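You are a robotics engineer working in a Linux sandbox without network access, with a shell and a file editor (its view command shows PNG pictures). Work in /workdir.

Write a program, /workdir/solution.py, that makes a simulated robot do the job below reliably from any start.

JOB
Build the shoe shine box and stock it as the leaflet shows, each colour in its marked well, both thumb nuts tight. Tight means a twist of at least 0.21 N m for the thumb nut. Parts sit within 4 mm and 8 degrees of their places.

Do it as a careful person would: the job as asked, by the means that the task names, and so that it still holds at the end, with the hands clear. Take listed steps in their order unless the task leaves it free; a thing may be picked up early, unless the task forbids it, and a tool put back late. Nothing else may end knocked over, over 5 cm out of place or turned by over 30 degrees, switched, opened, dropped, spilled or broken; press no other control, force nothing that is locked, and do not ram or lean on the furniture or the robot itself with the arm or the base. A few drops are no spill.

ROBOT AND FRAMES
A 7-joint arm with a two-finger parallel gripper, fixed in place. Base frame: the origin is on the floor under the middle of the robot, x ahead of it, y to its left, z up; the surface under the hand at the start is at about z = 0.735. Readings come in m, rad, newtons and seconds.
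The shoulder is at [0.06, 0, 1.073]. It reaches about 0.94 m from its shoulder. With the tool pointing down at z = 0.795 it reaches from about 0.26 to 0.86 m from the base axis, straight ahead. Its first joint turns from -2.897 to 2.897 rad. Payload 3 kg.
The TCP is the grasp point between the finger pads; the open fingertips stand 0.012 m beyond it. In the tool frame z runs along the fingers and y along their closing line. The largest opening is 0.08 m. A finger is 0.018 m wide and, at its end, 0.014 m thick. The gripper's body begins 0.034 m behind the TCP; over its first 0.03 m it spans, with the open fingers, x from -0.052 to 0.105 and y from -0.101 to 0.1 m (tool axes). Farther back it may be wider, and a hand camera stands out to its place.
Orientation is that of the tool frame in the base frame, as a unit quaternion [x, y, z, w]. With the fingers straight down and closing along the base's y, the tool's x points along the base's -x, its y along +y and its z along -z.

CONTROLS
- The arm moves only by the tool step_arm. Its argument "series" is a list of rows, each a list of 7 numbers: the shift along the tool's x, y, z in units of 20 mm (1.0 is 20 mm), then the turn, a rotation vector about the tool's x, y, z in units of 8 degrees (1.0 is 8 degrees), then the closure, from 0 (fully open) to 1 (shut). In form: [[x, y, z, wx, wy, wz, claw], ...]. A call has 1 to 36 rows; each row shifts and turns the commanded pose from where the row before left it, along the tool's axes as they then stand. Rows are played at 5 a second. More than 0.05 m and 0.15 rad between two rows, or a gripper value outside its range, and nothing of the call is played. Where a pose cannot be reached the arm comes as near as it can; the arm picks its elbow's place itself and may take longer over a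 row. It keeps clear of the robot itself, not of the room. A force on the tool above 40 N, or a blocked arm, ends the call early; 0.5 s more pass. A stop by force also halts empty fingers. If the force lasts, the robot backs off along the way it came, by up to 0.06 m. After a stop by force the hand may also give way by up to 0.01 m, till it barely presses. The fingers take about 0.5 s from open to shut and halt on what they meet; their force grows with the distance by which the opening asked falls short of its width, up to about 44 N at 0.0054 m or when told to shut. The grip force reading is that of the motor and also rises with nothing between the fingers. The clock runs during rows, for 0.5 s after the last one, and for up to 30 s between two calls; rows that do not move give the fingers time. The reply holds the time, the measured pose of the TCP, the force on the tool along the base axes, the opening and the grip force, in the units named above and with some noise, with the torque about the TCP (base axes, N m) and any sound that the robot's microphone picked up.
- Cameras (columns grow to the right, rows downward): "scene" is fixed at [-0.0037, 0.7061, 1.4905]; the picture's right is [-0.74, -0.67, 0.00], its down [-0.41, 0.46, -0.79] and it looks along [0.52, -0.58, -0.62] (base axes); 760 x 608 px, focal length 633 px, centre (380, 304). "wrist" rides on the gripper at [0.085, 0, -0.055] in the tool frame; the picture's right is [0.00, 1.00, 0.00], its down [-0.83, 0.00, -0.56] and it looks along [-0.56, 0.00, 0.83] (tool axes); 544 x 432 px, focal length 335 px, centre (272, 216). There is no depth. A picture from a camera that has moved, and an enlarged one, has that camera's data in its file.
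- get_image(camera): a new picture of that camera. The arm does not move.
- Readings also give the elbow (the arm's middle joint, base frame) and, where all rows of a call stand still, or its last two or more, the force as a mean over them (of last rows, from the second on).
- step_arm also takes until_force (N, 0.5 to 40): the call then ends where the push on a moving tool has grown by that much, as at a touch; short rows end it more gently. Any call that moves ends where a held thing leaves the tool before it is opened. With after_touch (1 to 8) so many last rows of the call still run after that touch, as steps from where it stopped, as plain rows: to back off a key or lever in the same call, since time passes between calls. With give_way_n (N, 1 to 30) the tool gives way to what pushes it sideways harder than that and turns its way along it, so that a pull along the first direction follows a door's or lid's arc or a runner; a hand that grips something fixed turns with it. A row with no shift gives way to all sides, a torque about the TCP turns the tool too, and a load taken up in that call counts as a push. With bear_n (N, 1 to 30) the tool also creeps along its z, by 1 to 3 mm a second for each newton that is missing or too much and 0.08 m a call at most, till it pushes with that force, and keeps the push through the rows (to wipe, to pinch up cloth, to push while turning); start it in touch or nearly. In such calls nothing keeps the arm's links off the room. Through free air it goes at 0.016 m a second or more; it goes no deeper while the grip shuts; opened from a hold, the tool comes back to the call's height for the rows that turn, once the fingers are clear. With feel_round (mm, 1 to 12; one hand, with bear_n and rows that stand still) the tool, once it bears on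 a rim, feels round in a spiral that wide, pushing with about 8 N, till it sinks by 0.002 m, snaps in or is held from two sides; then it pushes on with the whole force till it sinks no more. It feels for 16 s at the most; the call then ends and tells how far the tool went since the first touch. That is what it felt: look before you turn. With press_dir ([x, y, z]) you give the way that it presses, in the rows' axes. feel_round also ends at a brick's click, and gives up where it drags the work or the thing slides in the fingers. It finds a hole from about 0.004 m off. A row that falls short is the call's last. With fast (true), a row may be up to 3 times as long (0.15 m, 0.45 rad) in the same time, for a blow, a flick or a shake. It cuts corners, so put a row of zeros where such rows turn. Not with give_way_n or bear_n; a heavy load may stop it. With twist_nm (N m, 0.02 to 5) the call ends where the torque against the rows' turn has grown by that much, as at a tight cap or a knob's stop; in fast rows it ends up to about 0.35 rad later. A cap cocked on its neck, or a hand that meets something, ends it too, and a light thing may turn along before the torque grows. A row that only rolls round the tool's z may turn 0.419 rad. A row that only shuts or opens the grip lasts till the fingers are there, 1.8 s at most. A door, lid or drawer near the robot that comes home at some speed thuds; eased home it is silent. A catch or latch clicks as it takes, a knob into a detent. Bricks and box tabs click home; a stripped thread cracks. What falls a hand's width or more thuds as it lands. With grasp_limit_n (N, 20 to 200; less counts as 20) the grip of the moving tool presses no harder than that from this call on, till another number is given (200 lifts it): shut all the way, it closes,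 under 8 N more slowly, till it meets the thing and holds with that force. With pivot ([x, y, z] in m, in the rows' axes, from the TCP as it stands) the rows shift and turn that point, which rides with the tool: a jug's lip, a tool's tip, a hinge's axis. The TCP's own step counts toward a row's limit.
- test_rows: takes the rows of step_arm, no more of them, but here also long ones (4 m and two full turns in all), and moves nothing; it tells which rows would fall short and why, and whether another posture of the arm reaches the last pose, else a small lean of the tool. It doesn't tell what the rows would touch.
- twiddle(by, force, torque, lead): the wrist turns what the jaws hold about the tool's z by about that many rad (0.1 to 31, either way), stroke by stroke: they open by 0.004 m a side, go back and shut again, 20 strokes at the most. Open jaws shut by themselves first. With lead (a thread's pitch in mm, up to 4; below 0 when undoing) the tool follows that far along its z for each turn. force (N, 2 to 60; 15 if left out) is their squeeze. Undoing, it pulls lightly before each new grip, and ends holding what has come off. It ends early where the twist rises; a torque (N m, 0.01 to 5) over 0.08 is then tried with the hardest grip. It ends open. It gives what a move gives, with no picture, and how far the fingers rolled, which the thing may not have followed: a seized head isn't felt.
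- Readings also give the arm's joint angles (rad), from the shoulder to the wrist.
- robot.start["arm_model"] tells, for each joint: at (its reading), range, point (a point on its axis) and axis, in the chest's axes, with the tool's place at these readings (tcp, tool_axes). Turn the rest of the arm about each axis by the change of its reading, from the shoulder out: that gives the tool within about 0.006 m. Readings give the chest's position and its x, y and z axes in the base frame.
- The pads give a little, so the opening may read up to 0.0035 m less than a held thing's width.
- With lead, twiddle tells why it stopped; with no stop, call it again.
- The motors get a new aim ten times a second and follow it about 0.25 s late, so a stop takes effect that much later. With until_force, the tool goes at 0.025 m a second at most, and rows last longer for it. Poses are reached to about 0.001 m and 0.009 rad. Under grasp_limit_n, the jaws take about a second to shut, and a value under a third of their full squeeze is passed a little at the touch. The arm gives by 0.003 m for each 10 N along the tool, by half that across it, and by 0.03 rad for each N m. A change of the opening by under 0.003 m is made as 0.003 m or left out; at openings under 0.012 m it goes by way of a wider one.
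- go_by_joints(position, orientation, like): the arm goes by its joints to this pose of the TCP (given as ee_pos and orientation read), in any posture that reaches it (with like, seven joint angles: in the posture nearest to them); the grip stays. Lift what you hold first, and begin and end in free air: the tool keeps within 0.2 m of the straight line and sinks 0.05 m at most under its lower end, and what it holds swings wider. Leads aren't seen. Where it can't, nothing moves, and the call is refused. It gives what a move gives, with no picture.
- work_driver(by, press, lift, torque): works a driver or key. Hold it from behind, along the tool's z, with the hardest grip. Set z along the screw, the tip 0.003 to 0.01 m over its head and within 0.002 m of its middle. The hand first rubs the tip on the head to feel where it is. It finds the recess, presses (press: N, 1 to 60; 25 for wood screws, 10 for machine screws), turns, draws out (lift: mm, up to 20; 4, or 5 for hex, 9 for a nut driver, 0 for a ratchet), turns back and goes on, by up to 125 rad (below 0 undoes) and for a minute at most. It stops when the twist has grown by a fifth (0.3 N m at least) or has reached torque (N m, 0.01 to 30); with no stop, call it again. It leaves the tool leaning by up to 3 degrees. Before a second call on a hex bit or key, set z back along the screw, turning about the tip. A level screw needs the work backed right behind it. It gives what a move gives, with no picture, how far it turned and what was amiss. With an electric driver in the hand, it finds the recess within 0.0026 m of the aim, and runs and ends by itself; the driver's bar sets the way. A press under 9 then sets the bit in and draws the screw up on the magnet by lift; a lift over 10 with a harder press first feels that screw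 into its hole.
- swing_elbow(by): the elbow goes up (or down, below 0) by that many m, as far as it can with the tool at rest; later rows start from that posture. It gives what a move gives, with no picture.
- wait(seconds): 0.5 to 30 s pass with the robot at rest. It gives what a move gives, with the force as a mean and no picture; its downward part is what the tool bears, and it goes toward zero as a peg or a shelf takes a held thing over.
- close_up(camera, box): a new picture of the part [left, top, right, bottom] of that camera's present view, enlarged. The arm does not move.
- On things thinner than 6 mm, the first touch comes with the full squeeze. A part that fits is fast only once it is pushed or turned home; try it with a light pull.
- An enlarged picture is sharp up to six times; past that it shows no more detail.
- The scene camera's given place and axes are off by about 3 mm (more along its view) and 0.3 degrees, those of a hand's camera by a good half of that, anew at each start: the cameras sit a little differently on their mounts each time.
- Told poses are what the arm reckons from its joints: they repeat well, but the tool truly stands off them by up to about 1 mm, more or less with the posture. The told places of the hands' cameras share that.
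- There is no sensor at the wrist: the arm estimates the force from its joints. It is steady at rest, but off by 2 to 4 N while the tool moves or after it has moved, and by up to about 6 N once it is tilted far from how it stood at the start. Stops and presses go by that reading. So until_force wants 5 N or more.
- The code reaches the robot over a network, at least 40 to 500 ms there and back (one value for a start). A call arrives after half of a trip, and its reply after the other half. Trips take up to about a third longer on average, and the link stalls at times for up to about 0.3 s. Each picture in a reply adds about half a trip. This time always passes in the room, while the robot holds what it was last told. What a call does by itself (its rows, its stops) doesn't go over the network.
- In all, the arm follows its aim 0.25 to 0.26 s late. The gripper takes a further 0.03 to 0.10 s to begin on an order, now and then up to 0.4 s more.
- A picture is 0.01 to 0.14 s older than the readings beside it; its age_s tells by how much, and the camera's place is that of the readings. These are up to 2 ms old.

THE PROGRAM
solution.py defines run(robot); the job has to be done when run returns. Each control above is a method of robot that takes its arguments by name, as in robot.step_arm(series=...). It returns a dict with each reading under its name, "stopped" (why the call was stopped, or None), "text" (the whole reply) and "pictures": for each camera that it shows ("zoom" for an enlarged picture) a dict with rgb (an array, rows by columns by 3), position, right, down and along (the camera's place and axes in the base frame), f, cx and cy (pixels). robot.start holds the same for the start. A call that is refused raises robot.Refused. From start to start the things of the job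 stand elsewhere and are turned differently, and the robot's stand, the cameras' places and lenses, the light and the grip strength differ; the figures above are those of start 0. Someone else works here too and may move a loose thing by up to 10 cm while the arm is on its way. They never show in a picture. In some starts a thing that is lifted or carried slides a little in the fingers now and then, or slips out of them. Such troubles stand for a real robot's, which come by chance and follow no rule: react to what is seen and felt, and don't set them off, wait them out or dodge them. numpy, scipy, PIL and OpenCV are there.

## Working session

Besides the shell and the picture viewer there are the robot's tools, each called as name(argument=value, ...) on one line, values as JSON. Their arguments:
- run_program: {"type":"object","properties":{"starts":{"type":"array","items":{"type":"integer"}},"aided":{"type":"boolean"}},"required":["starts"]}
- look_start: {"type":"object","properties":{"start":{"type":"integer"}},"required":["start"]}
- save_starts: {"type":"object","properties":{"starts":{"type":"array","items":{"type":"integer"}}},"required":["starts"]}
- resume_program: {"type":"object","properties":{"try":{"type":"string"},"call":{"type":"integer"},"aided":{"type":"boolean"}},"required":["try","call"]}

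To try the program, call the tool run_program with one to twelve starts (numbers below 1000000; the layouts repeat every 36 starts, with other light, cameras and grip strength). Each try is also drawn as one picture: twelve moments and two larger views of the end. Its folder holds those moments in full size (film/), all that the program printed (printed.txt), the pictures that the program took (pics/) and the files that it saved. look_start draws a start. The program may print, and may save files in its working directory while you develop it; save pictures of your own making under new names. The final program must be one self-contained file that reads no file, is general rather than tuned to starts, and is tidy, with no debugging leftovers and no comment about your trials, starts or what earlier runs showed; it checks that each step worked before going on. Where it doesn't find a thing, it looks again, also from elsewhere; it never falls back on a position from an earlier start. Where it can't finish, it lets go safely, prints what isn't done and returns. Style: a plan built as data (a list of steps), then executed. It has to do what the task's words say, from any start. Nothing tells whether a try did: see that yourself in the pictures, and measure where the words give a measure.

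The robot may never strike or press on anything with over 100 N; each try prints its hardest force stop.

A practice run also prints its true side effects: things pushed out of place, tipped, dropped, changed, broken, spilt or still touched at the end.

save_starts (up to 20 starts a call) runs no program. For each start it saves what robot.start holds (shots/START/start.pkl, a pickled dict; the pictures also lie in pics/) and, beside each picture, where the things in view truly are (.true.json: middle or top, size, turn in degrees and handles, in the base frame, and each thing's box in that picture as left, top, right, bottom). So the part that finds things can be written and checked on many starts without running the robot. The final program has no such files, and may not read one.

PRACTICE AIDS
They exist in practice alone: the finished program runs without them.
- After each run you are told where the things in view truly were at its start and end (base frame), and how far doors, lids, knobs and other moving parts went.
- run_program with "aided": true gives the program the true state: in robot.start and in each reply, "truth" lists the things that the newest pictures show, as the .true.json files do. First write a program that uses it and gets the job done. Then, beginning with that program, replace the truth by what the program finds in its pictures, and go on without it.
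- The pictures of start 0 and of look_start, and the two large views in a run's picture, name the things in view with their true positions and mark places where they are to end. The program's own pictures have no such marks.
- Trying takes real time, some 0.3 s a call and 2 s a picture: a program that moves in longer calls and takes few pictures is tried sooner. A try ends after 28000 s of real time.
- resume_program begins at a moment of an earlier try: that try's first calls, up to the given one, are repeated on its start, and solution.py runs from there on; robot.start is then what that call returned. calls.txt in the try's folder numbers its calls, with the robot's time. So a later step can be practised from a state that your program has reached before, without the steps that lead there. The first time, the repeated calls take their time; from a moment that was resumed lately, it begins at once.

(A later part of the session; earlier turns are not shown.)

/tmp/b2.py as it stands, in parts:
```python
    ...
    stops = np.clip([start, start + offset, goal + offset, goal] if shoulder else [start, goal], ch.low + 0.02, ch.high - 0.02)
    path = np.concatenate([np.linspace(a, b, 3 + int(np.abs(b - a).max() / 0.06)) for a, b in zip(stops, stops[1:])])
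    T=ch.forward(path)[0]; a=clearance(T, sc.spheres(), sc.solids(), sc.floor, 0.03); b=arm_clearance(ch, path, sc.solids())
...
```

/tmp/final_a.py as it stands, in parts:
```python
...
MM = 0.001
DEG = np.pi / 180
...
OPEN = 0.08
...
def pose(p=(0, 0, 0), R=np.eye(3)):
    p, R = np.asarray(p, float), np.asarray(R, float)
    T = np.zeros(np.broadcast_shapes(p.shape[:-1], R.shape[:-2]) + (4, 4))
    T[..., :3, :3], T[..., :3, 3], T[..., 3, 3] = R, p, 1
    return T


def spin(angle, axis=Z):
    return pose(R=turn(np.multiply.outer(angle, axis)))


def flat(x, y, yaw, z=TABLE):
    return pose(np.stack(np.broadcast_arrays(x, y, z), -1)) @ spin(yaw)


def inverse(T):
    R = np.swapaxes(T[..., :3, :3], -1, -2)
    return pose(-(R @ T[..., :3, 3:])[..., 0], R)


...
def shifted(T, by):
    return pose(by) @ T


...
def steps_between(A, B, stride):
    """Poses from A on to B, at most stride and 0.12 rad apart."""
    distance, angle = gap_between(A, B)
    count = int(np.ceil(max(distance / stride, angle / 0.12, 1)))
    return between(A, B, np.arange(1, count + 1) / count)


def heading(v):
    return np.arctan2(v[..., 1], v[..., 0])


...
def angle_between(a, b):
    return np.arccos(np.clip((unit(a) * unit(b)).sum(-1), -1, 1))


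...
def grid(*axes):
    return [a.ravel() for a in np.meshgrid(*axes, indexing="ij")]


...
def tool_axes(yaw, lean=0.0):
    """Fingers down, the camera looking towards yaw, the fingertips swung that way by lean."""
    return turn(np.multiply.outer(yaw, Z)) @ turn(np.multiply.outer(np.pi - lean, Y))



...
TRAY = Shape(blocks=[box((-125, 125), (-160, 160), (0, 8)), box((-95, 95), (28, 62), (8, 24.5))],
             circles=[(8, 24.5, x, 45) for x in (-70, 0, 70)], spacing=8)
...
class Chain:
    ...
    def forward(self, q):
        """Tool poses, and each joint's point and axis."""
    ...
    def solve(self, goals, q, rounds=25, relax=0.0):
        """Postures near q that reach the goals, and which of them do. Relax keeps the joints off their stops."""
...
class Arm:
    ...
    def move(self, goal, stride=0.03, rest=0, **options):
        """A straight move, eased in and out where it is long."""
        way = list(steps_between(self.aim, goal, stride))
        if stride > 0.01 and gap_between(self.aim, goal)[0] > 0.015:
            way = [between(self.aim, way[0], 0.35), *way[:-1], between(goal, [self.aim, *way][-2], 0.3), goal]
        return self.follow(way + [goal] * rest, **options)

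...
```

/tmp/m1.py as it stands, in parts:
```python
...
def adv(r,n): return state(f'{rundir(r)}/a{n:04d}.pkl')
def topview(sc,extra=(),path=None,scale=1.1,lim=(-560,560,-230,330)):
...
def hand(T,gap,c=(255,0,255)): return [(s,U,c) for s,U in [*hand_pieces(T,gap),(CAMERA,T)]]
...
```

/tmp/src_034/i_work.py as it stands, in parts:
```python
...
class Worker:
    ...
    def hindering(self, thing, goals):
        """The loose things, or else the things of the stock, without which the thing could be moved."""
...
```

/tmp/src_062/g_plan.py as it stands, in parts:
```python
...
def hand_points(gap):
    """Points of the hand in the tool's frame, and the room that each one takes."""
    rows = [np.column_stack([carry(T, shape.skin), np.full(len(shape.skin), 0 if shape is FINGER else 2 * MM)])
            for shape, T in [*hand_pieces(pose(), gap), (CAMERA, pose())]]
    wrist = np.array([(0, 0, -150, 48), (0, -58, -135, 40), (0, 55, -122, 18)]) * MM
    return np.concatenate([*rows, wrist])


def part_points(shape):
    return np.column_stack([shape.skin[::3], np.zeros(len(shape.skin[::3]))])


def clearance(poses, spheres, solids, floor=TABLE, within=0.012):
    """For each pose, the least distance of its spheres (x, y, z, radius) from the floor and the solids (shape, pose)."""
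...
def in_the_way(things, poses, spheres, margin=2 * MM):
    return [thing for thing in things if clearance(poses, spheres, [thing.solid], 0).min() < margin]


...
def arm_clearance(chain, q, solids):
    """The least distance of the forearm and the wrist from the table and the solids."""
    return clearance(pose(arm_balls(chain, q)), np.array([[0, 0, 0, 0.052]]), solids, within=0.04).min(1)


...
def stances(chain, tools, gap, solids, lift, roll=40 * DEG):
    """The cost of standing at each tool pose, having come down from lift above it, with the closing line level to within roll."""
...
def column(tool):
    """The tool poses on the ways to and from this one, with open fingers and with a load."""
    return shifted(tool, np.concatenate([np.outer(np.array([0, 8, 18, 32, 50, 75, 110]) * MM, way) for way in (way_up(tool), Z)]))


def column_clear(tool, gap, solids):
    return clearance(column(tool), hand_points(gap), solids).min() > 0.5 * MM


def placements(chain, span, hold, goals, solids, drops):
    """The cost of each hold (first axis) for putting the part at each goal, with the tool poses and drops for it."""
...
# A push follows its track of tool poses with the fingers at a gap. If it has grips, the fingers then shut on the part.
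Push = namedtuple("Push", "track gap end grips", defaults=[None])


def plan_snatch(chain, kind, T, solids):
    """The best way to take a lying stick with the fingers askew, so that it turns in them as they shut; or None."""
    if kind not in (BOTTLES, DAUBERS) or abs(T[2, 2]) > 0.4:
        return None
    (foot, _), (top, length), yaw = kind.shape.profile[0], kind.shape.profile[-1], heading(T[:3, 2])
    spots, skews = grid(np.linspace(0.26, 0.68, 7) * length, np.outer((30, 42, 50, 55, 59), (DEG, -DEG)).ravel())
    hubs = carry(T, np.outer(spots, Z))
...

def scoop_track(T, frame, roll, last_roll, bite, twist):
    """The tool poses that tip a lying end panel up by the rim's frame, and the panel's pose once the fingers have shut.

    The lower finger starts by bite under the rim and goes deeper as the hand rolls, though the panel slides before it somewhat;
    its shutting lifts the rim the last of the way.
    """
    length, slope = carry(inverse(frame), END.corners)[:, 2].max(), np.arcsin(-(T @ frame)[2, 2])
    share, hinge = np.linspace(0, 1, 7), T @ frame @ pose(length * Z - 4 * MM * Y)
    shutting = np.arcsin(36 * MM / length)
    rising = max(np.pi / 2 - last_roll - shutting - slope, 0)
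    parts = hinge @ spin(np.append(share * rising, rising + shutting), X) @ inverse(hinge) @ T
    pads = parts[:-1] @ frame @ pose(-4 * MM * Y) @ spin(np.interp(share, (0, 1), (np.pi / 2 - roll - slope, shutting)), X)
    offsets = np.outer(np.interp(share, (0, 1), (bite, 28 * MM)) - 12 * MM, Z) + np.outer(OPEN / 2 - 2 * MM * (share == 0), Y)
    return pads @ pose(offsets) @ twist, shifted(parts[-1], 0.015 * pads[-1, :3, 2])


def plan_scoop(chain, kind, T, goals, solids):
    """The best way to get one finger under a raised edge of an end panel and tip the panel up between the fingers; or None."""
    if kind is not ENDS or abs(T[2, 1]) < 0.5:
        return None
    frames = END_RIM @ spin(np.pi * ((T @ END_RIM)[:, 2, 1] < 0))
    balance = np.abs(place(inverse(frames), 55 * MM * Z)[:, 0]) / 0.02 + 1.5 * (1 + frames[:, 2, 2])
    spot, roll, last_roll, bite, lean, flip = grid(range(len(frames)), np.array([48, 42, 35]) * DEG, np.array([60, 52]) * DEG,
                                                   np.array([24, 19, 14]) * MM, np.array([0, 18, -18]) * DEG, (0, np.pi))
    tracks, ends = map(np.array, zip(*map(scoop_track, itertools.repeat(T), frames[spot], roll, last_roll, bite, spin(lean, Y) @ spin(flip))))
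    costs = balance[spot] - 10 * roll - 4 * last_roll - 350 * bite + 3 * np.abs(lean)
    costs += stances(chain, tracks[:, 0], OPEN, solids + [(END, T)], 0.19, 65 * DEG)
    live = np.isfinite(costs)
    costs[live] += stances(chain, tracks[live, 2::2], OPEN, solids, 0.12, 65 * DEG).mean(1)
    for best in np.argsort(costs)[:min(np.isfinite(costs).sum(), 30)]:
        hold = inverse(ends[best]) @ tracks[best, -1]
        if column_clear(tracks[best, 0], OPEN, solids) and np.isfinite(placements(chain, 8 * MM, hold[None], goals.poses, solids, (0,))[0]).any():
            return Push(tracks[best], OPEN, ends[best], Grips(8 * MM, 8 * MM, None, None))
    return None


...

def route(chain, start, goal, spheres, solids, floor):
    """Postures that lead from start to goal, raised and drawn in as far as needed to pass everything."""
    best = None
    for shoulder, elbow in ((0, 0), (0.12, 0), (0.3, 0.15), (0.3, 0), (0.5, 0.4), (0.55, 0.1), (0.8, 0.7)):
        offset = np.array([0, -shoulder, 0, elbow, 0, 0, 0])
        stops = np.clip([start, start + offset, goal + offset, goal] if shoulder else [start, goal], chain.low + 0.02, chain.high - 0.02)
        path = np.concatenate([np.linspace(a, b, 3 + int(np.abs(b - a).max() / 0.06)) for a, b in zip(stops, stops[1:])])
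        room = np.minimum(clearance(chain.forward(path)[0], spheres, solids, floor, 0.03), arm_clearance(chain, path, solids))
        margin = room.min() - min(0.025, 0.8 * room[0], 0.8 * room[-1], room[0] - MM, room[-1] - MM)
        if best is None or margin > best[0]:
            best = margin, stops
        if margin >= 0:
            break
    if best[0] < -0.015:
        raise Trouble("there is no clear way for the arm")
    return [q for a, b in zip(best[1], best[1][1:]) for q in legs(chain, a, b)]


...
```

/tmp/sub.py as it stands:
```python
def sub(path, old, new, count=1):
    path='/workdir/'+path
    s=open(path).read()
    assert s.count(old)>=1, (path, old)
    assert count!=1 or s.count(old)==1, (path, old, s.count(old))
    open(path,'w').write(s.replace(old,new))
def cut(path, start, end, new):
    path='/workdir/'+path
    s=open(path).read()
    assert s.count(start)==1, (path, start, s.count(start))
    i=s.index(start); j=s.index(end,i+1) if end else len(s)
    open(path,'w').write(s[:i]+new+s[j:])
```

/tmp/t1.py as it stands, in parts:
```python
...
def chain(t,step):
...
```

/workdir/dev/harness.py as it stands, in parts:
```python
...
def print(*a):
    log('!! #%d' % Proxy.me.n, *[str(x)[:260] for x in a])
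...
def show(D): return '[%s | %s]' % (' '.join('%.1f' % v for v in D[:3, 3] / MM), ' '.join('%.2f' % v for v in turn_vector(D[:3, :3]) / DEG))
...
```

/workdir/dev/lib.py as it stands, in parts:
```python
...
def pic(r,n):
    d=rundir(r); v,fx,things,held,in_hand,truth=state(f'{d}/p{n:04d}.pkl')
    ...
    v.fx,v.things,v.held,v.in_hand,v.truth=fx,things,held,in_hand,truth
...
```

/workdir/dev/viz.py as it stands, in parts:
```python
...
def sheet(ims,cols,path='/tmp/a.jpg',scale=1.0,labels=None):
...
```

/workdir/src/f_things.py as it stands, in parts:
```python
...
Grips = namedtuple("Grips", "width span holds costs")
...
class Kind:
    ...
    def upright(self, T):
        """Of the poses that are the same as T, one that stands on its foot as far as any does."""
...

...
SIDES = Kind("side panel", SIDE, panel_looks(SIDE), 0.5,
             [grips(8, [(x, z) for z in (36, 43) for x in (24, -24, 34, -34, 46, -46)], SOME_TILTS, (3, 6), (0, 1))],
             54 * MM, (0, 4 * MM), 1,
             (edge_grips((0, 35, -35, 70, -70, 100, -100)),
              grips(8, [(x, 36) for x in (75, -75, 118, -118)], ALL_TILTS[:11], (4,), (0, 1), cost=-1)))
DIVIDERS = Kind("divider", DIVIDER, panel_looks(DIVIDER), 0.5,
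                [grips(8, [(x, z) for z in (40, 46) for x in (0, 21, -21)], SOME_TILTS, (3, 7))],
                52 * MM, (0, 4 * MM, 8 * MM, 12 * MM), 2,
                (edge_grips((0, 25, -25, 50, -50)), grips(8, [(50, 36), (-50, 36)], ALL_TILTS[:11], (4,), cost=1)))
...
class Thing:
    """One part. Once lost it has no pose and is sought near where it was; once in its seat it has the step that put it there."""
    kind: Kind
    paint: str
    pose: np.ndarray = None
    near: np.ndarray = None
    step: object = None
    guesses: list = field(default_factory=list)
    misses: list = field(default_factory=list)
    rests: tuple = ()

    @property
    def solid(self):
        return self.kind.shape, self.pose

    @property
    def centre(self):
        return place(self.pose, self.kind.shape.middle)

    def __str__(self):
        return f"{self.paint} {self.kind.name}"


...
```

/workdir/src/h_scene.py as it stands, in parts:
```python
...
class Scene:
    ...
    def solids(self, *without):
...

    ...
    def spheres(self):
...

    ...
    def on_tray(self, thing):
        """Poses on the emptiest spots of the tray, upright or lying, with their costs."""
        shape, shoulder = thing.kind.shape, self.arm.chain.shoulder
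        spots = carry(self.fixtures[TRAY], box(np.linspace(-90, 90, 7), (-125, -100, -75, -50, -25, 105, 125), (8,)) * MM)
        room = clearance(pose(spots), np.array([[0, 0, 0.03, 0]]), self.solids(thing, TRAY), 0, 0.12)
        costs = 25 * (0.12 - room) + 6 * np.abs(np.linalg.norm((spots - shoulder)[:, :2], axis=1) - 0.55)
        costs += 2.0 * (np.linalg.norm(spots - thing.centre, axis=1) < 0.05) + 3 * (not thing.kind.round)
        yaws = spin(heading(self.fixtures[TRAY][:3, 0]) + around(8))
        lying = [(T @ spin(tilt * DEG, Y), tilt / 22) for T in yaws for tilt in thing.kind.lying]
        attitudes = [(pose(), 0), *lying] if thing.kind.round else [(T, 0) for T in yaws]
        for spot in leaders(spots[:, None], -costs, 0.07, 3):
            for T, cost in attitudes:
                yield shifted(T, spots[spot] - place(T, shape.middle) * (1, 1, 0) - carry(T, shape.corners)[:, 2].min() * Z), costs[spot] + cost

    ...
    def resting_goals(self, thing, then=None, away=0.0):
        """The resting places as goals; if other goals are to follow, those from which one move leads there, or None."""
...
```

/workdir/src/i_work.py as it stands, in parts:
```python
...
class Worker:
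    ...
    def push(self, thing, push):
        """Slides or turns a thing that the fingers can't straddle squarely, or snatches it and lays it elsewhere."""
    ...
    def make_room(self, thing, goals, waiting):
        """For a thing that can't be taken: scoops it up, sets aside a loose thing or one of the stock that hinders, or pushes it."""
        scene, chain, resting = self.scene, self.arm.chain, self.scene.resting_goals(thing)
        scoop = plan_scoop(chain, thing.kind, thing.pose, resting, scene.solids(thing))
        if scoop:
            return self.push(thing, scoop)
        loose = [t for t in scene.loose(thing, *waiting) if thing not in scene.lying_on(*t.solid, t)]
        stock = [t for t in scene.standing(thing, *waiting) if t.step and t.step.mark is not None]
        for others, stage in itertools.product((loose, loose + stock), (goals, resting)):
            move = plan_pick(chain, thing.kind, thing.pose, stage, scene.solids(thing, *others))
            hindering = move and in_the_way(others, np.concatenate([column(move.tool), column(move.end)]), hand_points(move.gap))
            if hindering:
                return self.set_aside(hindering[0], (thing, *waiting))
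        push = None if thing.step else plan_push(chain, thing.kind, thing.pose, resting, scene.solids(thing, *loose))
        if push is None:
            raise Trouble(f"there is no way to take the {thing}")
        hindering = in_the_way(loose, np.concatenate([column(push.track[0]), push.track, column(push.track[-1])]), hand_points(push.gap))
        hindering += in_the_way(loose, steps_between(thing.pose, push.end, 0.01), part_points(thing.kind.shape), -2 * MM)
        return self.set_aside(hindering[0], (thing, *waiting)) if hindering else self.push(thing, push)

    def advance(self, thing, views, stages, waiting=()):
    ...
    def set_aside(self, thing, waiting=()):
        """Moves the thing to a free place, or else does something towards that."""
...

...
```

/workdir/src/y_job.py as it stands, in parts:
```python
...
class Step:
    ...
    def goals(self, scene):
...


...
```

```bash
cd /workdir; export OMP_NUM_THREADS=1 OPENBLAS_NUM_THREADS=1; sed -i 's/s0689/s0688/' /tmp/b2.py; python /tmp/b2.py
```

```text
[-0.447  0.661  0.044  1.548  0.862  1.553  0.815] [ 2.368  0.717 -1.652  2.659  0.489  0.464  0.919] 0.16000000000000003 [inf 3.7 inf 5.2 5.9 inf inf inf inf inf inf inf inf inf inf inf inf inf inf inf inf inf inf 3.9]
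0 0 0.03 0.03 -0.136 0.027 20 49 [ 0.197 -0.039  0.058]
0.12 0 0.03 0.03 -0.088 0.04 29 59 [ 0.168 -0.014  0.106]
0.3 0.15 0.03 0.03 -0.077 0.04 41 65 [ 0.084 -0.074  0.116]
0.3 0 0.03 0.03 -0.031 0.04 42 65 [ 0.083 -0.001  0.162]
0.5 0.4 0.03 0.03 -0.125 0.04 59 71 [-0.022 -0.242  0.068]
0.55 0.1 0.03 0.03 -0.07 0.04 60 73 [-0.047 -0.097  0.123]
0.8 0.7 0.03 0.03 -0.135 0.04 64 81 [-0.104 -0.25   0.059]
```

```bash
cd /workdir; export OMP_NUM_THREADS=1 OPENBLAS_NUM_THREADS=1; python - <<'E'
import sys; sys.path.insert(0,'/tmp')
from sub import *
cut('src/g_plan.py','def route(','        path = np.concatenate','''def detours(chain, start, goal):
    """Series of postures from start to goal: straight, then raised and drawn in, then with the tool lifted along the way."""
    yield [start, goal]
    for shoulder, elbow in ((0.12, 0), (0.3, 0.15), (0.3, 0), (0.5, 0.4), (0.55, 0.1), (0.8, 0.7)):
        offset = np.array([0, -shoulder, 0, elbow, 0, 0, 0])
        yield [start, start + offset, goal + offset, goal]
    way = np.linspace(start, goal, 6)
    tools = chain.forward(way)[0]
    for lift in (0.05, 0.15):
        lifts = np.maximum(tools[[0, -1], 2, 3].max() + lift - tools[:, 2, 3], 0)
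        yield [start, *chain.solve(shifted(tools, np.outer(lifts, Z)), way)[0][1:-1], goal]


def route(chain, start, goal, spheres, solids, floor):
    """Postures that lead from start to goal, by the first detour that passes everything."""
    best = None
    for stops in detours(chain, start, goal):
        stops = np.clip(stops, chain.low + 0.02, chain.high - 0.02)
''')
E
cat >> /tmp/b2.py <<'E'
for stops in list(detours(ch,start,goal))[-2:]:
    path = np.concatenate([np.linspace(a, b, 3 + int(np.abs(b - a).max() / 0.06)) for a, b in zip(stops, stops[1:])])
    T=ch.forward(path)[0]; print(clearance(T, sc.spheres(), sc.solids(), sc.floor, 0.03).min(),arm_clearance(ch, path, sc.solids()).min())
print(np.array(route(ch,start,goal,sc.spheres(),sc.solids(),sc.floor)))
E
python /tmp/b2.py | tail -9; grep -l "no clear way" runs/0[3-6]*/log.txt
```

```text
0.55 0.1 0.03 0.03 -0.07 0.04 60 73 [-0.047 -0.097  0.123]
0.8 0.7 0.03 0.03 -0.135 0.04 64 81 [-0.104 -0.25   0.059]
0.029581546783447266 0.04
0.029581546783447266 0.04
[[ 0.145  0.41  -0.354  1.74   0.69   1.559  1.013]
 [ 0.842  0.291 -0.848  1.948  0.424  1.432  1.089]
 [ 1.664  0.34  -1.482  2.16   0.238  1.216  1.096]
 [ 2.117  0.659 -1.748  2.382  0.37   0.951  0.932]
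 [ 2.368  0.717 -1.652  2.659  0.489  0.464  0.919]]
runs/034_start13/log.txt
runs/062_start161/log.txt
```

```bash
cd /workdir; export OMP_NUM_THREADS=1 OPENBLAS_NUM_THREADS=1; python - <<'E'
import sys; sys.path.insert(0,'/tmp')
from sub import *
sub('src/f_things.py','''    """One part. Once lost it has no pose and is sought near where it was; once in its seat it has the step that put it there."""
''','''    """One part. Once lost it has no pose and is sought near where it was; once in its seat it has the step that put it there.

    If it has been in the hand's way, it keeps off that way (poses, spheres) when it is set aside.
    """
''')
sub('src/f_things.py','''    rests: tuple = ()
''','''    rests: tuple = ()
    keep_off: tuple = ()
''')
sub('src/h_scene.py','''        yaws = spin(heading(self.fixtures[TRAY]''','''        if thing.keep_off:
            costs += [5 * (clearance(*thing.keep_off, [(shape, T)], 0).min() < 5 * MM) for T in pose(spots)]
        yaws = spin(heading(self.fixtures[TRAY]''')
sub('src/g_plan.py','''    return [thing for thing in things if clearance(poses, spheres, [thing.solid], 0).min() < margin]
''','''    return [thing for thing in things if clearance(poses, spheres, [thing.solid], 0).min() < margin]
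''')
sub('src/i_work.py','''            hindering = move and in_the_way(others, np.concatenate([column(move.tool), column(move.end)]), hand_points(move.gap))
            if hindering:
                return self.set_aside(hindering[0], (thing, *waiting))
''','''            way = move and (np.concatenate([column(move.tool), column(move.end)]), hand_points(move.gap))
            for other in in_the_way(others, *way) if way else ():
                other.keep_off = way
                return self.set_aside(other, (thing, *waiting))
''')
sub('src/i_work.py','''        hindering = in_the_way(loose, np.concatenate([column(push.track[0]), push.track, column(push.track[-1])]), hand_points(push.gap))
        hindering += in_the_way(loose, steps_between(thing.pose, push.end, 0.01), part_points(thing.kind.shape), -2 * MM)
        return self.set_aside(hindering[0], (thing, *waiting)) if hindering else self.push(thing, push)
''','''        way = np.concatenate([column(push.track[0]), push.track, column(push.track[-1])]), hand_points(push.gap)
        slide = steps_between(thing.pose, push.end, 0.01), part_points(thing.kind.shape)
        for other in in_the_way(loose, *way) + in_the_way(loose, *slide, -2 * MM):
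            other.keep_off = way
            return self.set_aside(other, (thing, *waiting))
        return self.push(thing, push)
''')
E
for s in 158 163 159; do echo == $s; grep -v "refit \|load\|base True\|gap [0-9.]* *force\|lifted\|#[0-9]* gap" runs/062_start$s/log.txt | tac | awk '{print} /FORCED/{exit}' | tac | cut -c1-170 | head -14; done
```

```text
== 158
!! #918 FORCED DROP of yellow divider at [-215.   37.  306.]
!! #919 lost yellow divider near [0.46 0.35 0.98]
!! #919 the divider between the cleats: the yellow divider has left the fingers
STEP 12  the divider between the cleats call 920 cpu 302
   #932 identify ['yellow divider [0.38 0.46 0.75] t120']
   #941 locate yellow divider q0.73 n305 [0.2 -1.0 52.4 | 1.33 -179.76 0.87] tilt 61
   #950 locate yellow divider q0.74 n307 [-0.0 0.3 0.2 | -0.06 0.02 -0.05] tilt 61
   #950 advance yellow divider at [-164.4 25.1 2.8 | 46.66 -48.32 -82.72] cpu 308
!! #950 make room yellow divider
!! #950 the divider between the cleats: there is no way to take the yellow divider
STEP 12  the divider between the cleats call 951 cpu 373
   #963 locate yellow divider q0.73 n306 [0.1 0.2 -0.0 | -0.07 -0.04 0.03] tilt 60
   #963 advance yellow divider at [-164.3 25.0 2.9 | 46.56 -48.30 -82.74] cpu 375
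!! #963 make room yellow divider
== 163
!! #683 FORCED DROP of red side panel at [-203.   -4.  238.]
!! #684 lost red side panel near [0.42 0.46 0.95]
!! #684 the near side panel, cleats inward: the red side panel has left the fingers
STEP 11  the near side panel, cleats inward call 685 cpu 208
   #697 identify ['red side panel [0.33 0.57 0.77] t42']
   #706 locate red side panel q0.76 n800 [-0.6 0.2 0.6 | -0.03 0.13 -0.05] tilt 42
   #715 locate red side panel q0.76 n801 [0.4 0.1 -0.2 | -0.02 -0.00 -0.00] tilt 42
   #715 advance red side panel at [-227.2 -28.8 10.6 | 35.69 27.98 72.25] cpu 217
!! #715 make room red side panel
!! #715 the near side panel, cleats inward: there is no way to take the red side panel
STEP 11  the near side panel, cleats inward call 716 cpu 323
   #728 locate red side panel q0.75 n801 [0.0 -0.2 -0.1 | -0.03 -0.00 0.00] tilt 42
   #728 advance red side panel at [-227.1 -28.8 10.4 | 35.67 27.96 72.26] cpu 327
!! #728 make room red side panel
== 159
!! #800 FORCED DROP of yellow divider at [-89.  43. 304.]
!! #801 lost yellow divider near [0.41 0.35 0.98]
!! #801 the divider between the cleats: the yellow divider has left the fingers
STEP 12  the divider between the cleats call 802 cpu 252
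   #811 locate yellow divider q0.52 n166 [-20.6 -5.4 -2.6 | -2.58 -0.77 -0.07] tilt 3
   #817 locate yellow divider q0.44 n170 [-1.0 -0.8 -0.5 | -0.41 -0.11 0.05] tilt 0
!! #817 lost yellow divider near [0.41 0.35 0.98]
   #826 identify ['yellow divider [0.5  0.43 0.74] t111']
   #835 locate yellow divider q0.68 n250 [-0.0 4.2 48.9 | 0.81 176.55 -32.35] tilt 89
   #835 advance yellow divider at [5.0 150.5 3.2 | 89.21 5.56 5.75] cpu 261
!! #835 make room yellow divider
!! #835 the divider between the cleats: there is no way to take the yellow divider
STEP 12  the divider between the cleats call 836 cpu 344
   #848 locate yellow divider q0.67 n248 [-0.1 -0.3 -0.0 | -0.36 0.09 -0.16] tilt 89
```

```bash
cd /workdir; export OMP_NUM_THREADS=1 OPENBLAS_NUM_THREADS=1; cat > /tmp/c1.py <<'E'
import sys; sys.path.insert(0,'/workdir/dev')
from lib import *
ims=[]
for r,ps in (('062_158',(944,947,950)),('062_163',(709,712,715)),('062_159',(829,832,835))):
    for p in ps: ims.append(pic(r,p).rgb)
sheet(ims,3)
E
python /tmp/c1.py
```

```text
(no output)
```

View /tmp/a.jpg

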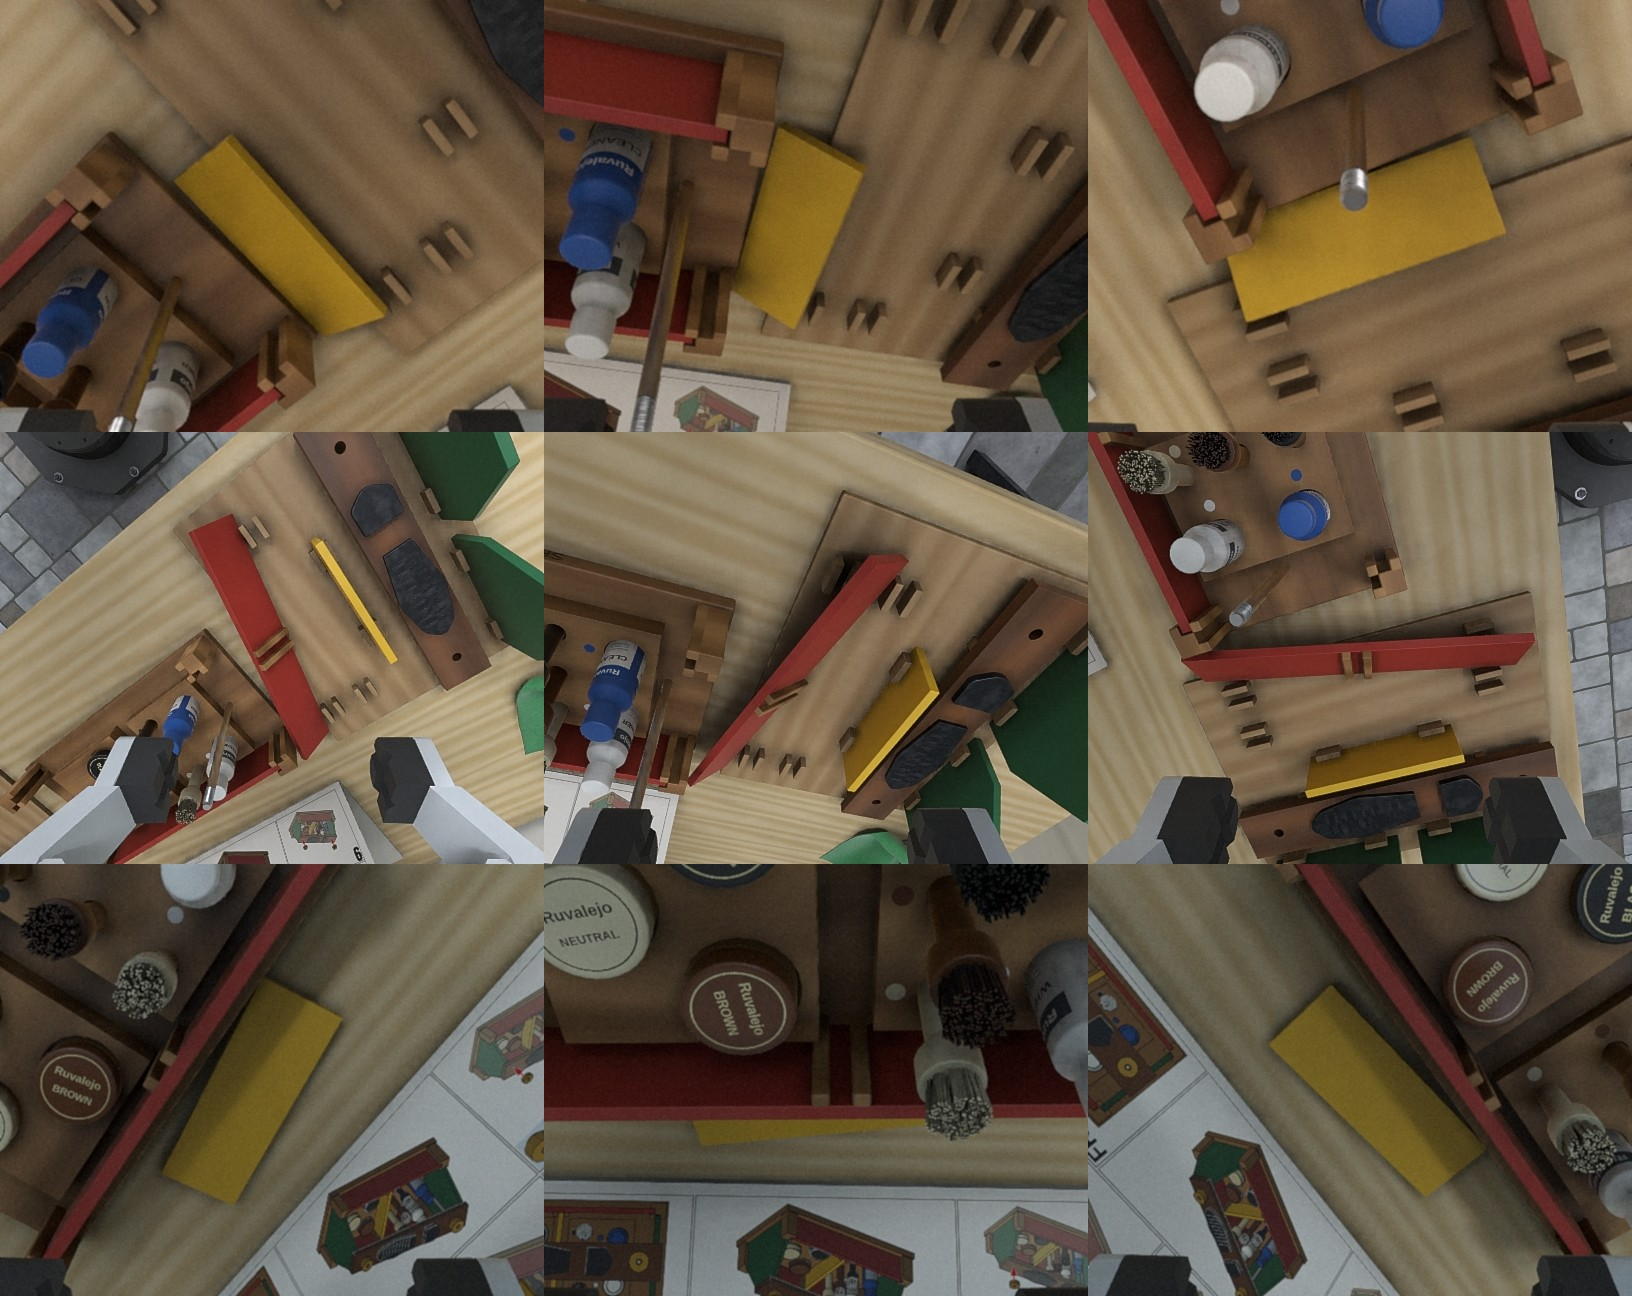

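```bash
cd /workdir; export OMP_NUM_THREADS=1 OPENBLAS_NUM_THREADS=1; python - <<'E'
import sys; sys.path.insert(0,'/tmp')
from sub import *
sub('src/g_plan.py','''def scoop_track(''','''def plan_righting(chain, kind, T, goals, solids):
    """The best way to straddle the upper edge of a leaning long panel, so that the shutting fingers turn it up on its foot; or None."""
    T = kind.upright(T)
    if kind not in (SIDES, DIVIDERS) or not 0.3 < T[2, 2] < 0.95:
        return None
    sense, xs = np.sign(T[2, 1]), [x for x in np.outer((24, 40, 56, 80, 110), (MM, -MM)).ravel() if abs(x) < kind.shape.high[0]]
    x, skew, bite, lean, flip, gap = grid(xs, np.array([12, 20, 28, 36]) * DEG, np.array([20, 14, 9]) * MM, np.array([0, 15, -15, 30, -30]) * DEG,
                                          (0, np.pi), (OPEN, 0.055))
    ends = T @ pose(-4 * MM * sense * Y) @ spin(-sense * skew, X) @ pose(4 * MM * sense * Y)
    holds = flat(x, 0, flip, 52 * MM * np.cos(skew) - bite) @ pose(R=tool_axes(0 * lean, lean)) @ pose(-12 * MM * Z)
    tools, others = ends @ holds, solids + [(kind.shape, T)]
    costs = 5 * skew - 200 * bite + 3 * np.abs(lean) + (x / 0.06) ** 2
    for width in np.unique(gap):
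        costs[gap == width] += stances(chain, tools[gap == width], width, others, 0.19)
    for best in np.argsort(costs)[:min(np.isfinite(costs).sum(), 30)]:
        if column_clear(tools[best], gap[best], solids) and can_place(chain, holds[best], goals, solids):
            return Push(tools[[best]], gap[best], ends[best], PINCH)
    return None


def scoop_track(''')
sub('src/g_plan.py','''        hold = inverse(ends[best]) @ tracks[best, -1]
        if column_clear(tracks[best, 0], OPEN, solids) and np.isfinite(placements(chain, 8 * MM, hold[None], goals.poses, solids, (0,))[0]).any():
            return Push(tracks[best], OPEN, ends[best], Grips(8 * MM, 8 * MM, None, None))
''','''        if column_clear(tracks[best, 0], OPEN, solids) and can_place(chain, inverse(ends[best]) @ tracks[best, -1], goals, solids):
            return Push(tracks[best], OPEN, ends[best], PINCH)
''')
sub('src/g_plan.py','''defaults=[None])


def plan_snatch''','''defaults=[None])
PINCH = Grips(8 * MM, 8 * MM, None, None)


def can_place(chain, hold, goals, solids):
    return np.isfinite(placements(chain, PINCH.span, hold[None], goals.poses, solids, (0,))[0]).any()


def plan_snatch''')
E
cat > /tmp/c2.py <<'E'
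exec(open('/tmp/m1.py').read().split("if __name__")[0])
ims=[]
for r,n,kind in (('062_158',950,DIVIDERS),('062_163',715,SIDES),('062_159',835,DIVIDERS)):
    w=adv(r,n); sc=w.scene; t=[t for t in sc.things if t.kind is kind and not t.step][0]; t0=time.time()
    p=plan_righting(w.arm.chain,kind,t.pose,sc.resting_goals(t),sc.solids(t))
    print(r,p and (p.gap,show(inverse(p.end)@p.track[0]@spin(np.pi,Y)),angle_between(p.end[:3,2],Z)/DEG),'%.0fs'%(time.time()-t0))
    ims.append(topview(sc,hand(p.track[0],p.gap) if p else (),scale=0.9))
sheet(ims,2)
E
python /tmp/c2.py
```

```text
062_158 (np.float64(0.08), '[-24.0 -0.0 45.1 | 0.00 -0.00 180.00]', np.float64(24.501088472273754)) 1s
062_163 (np.float64(0.08), '[-80.0 -0.0 42.9 | 0.00 -0.00 0.00]', np.float64(30.378415365847015)) 2s
062_159 None 0s
```

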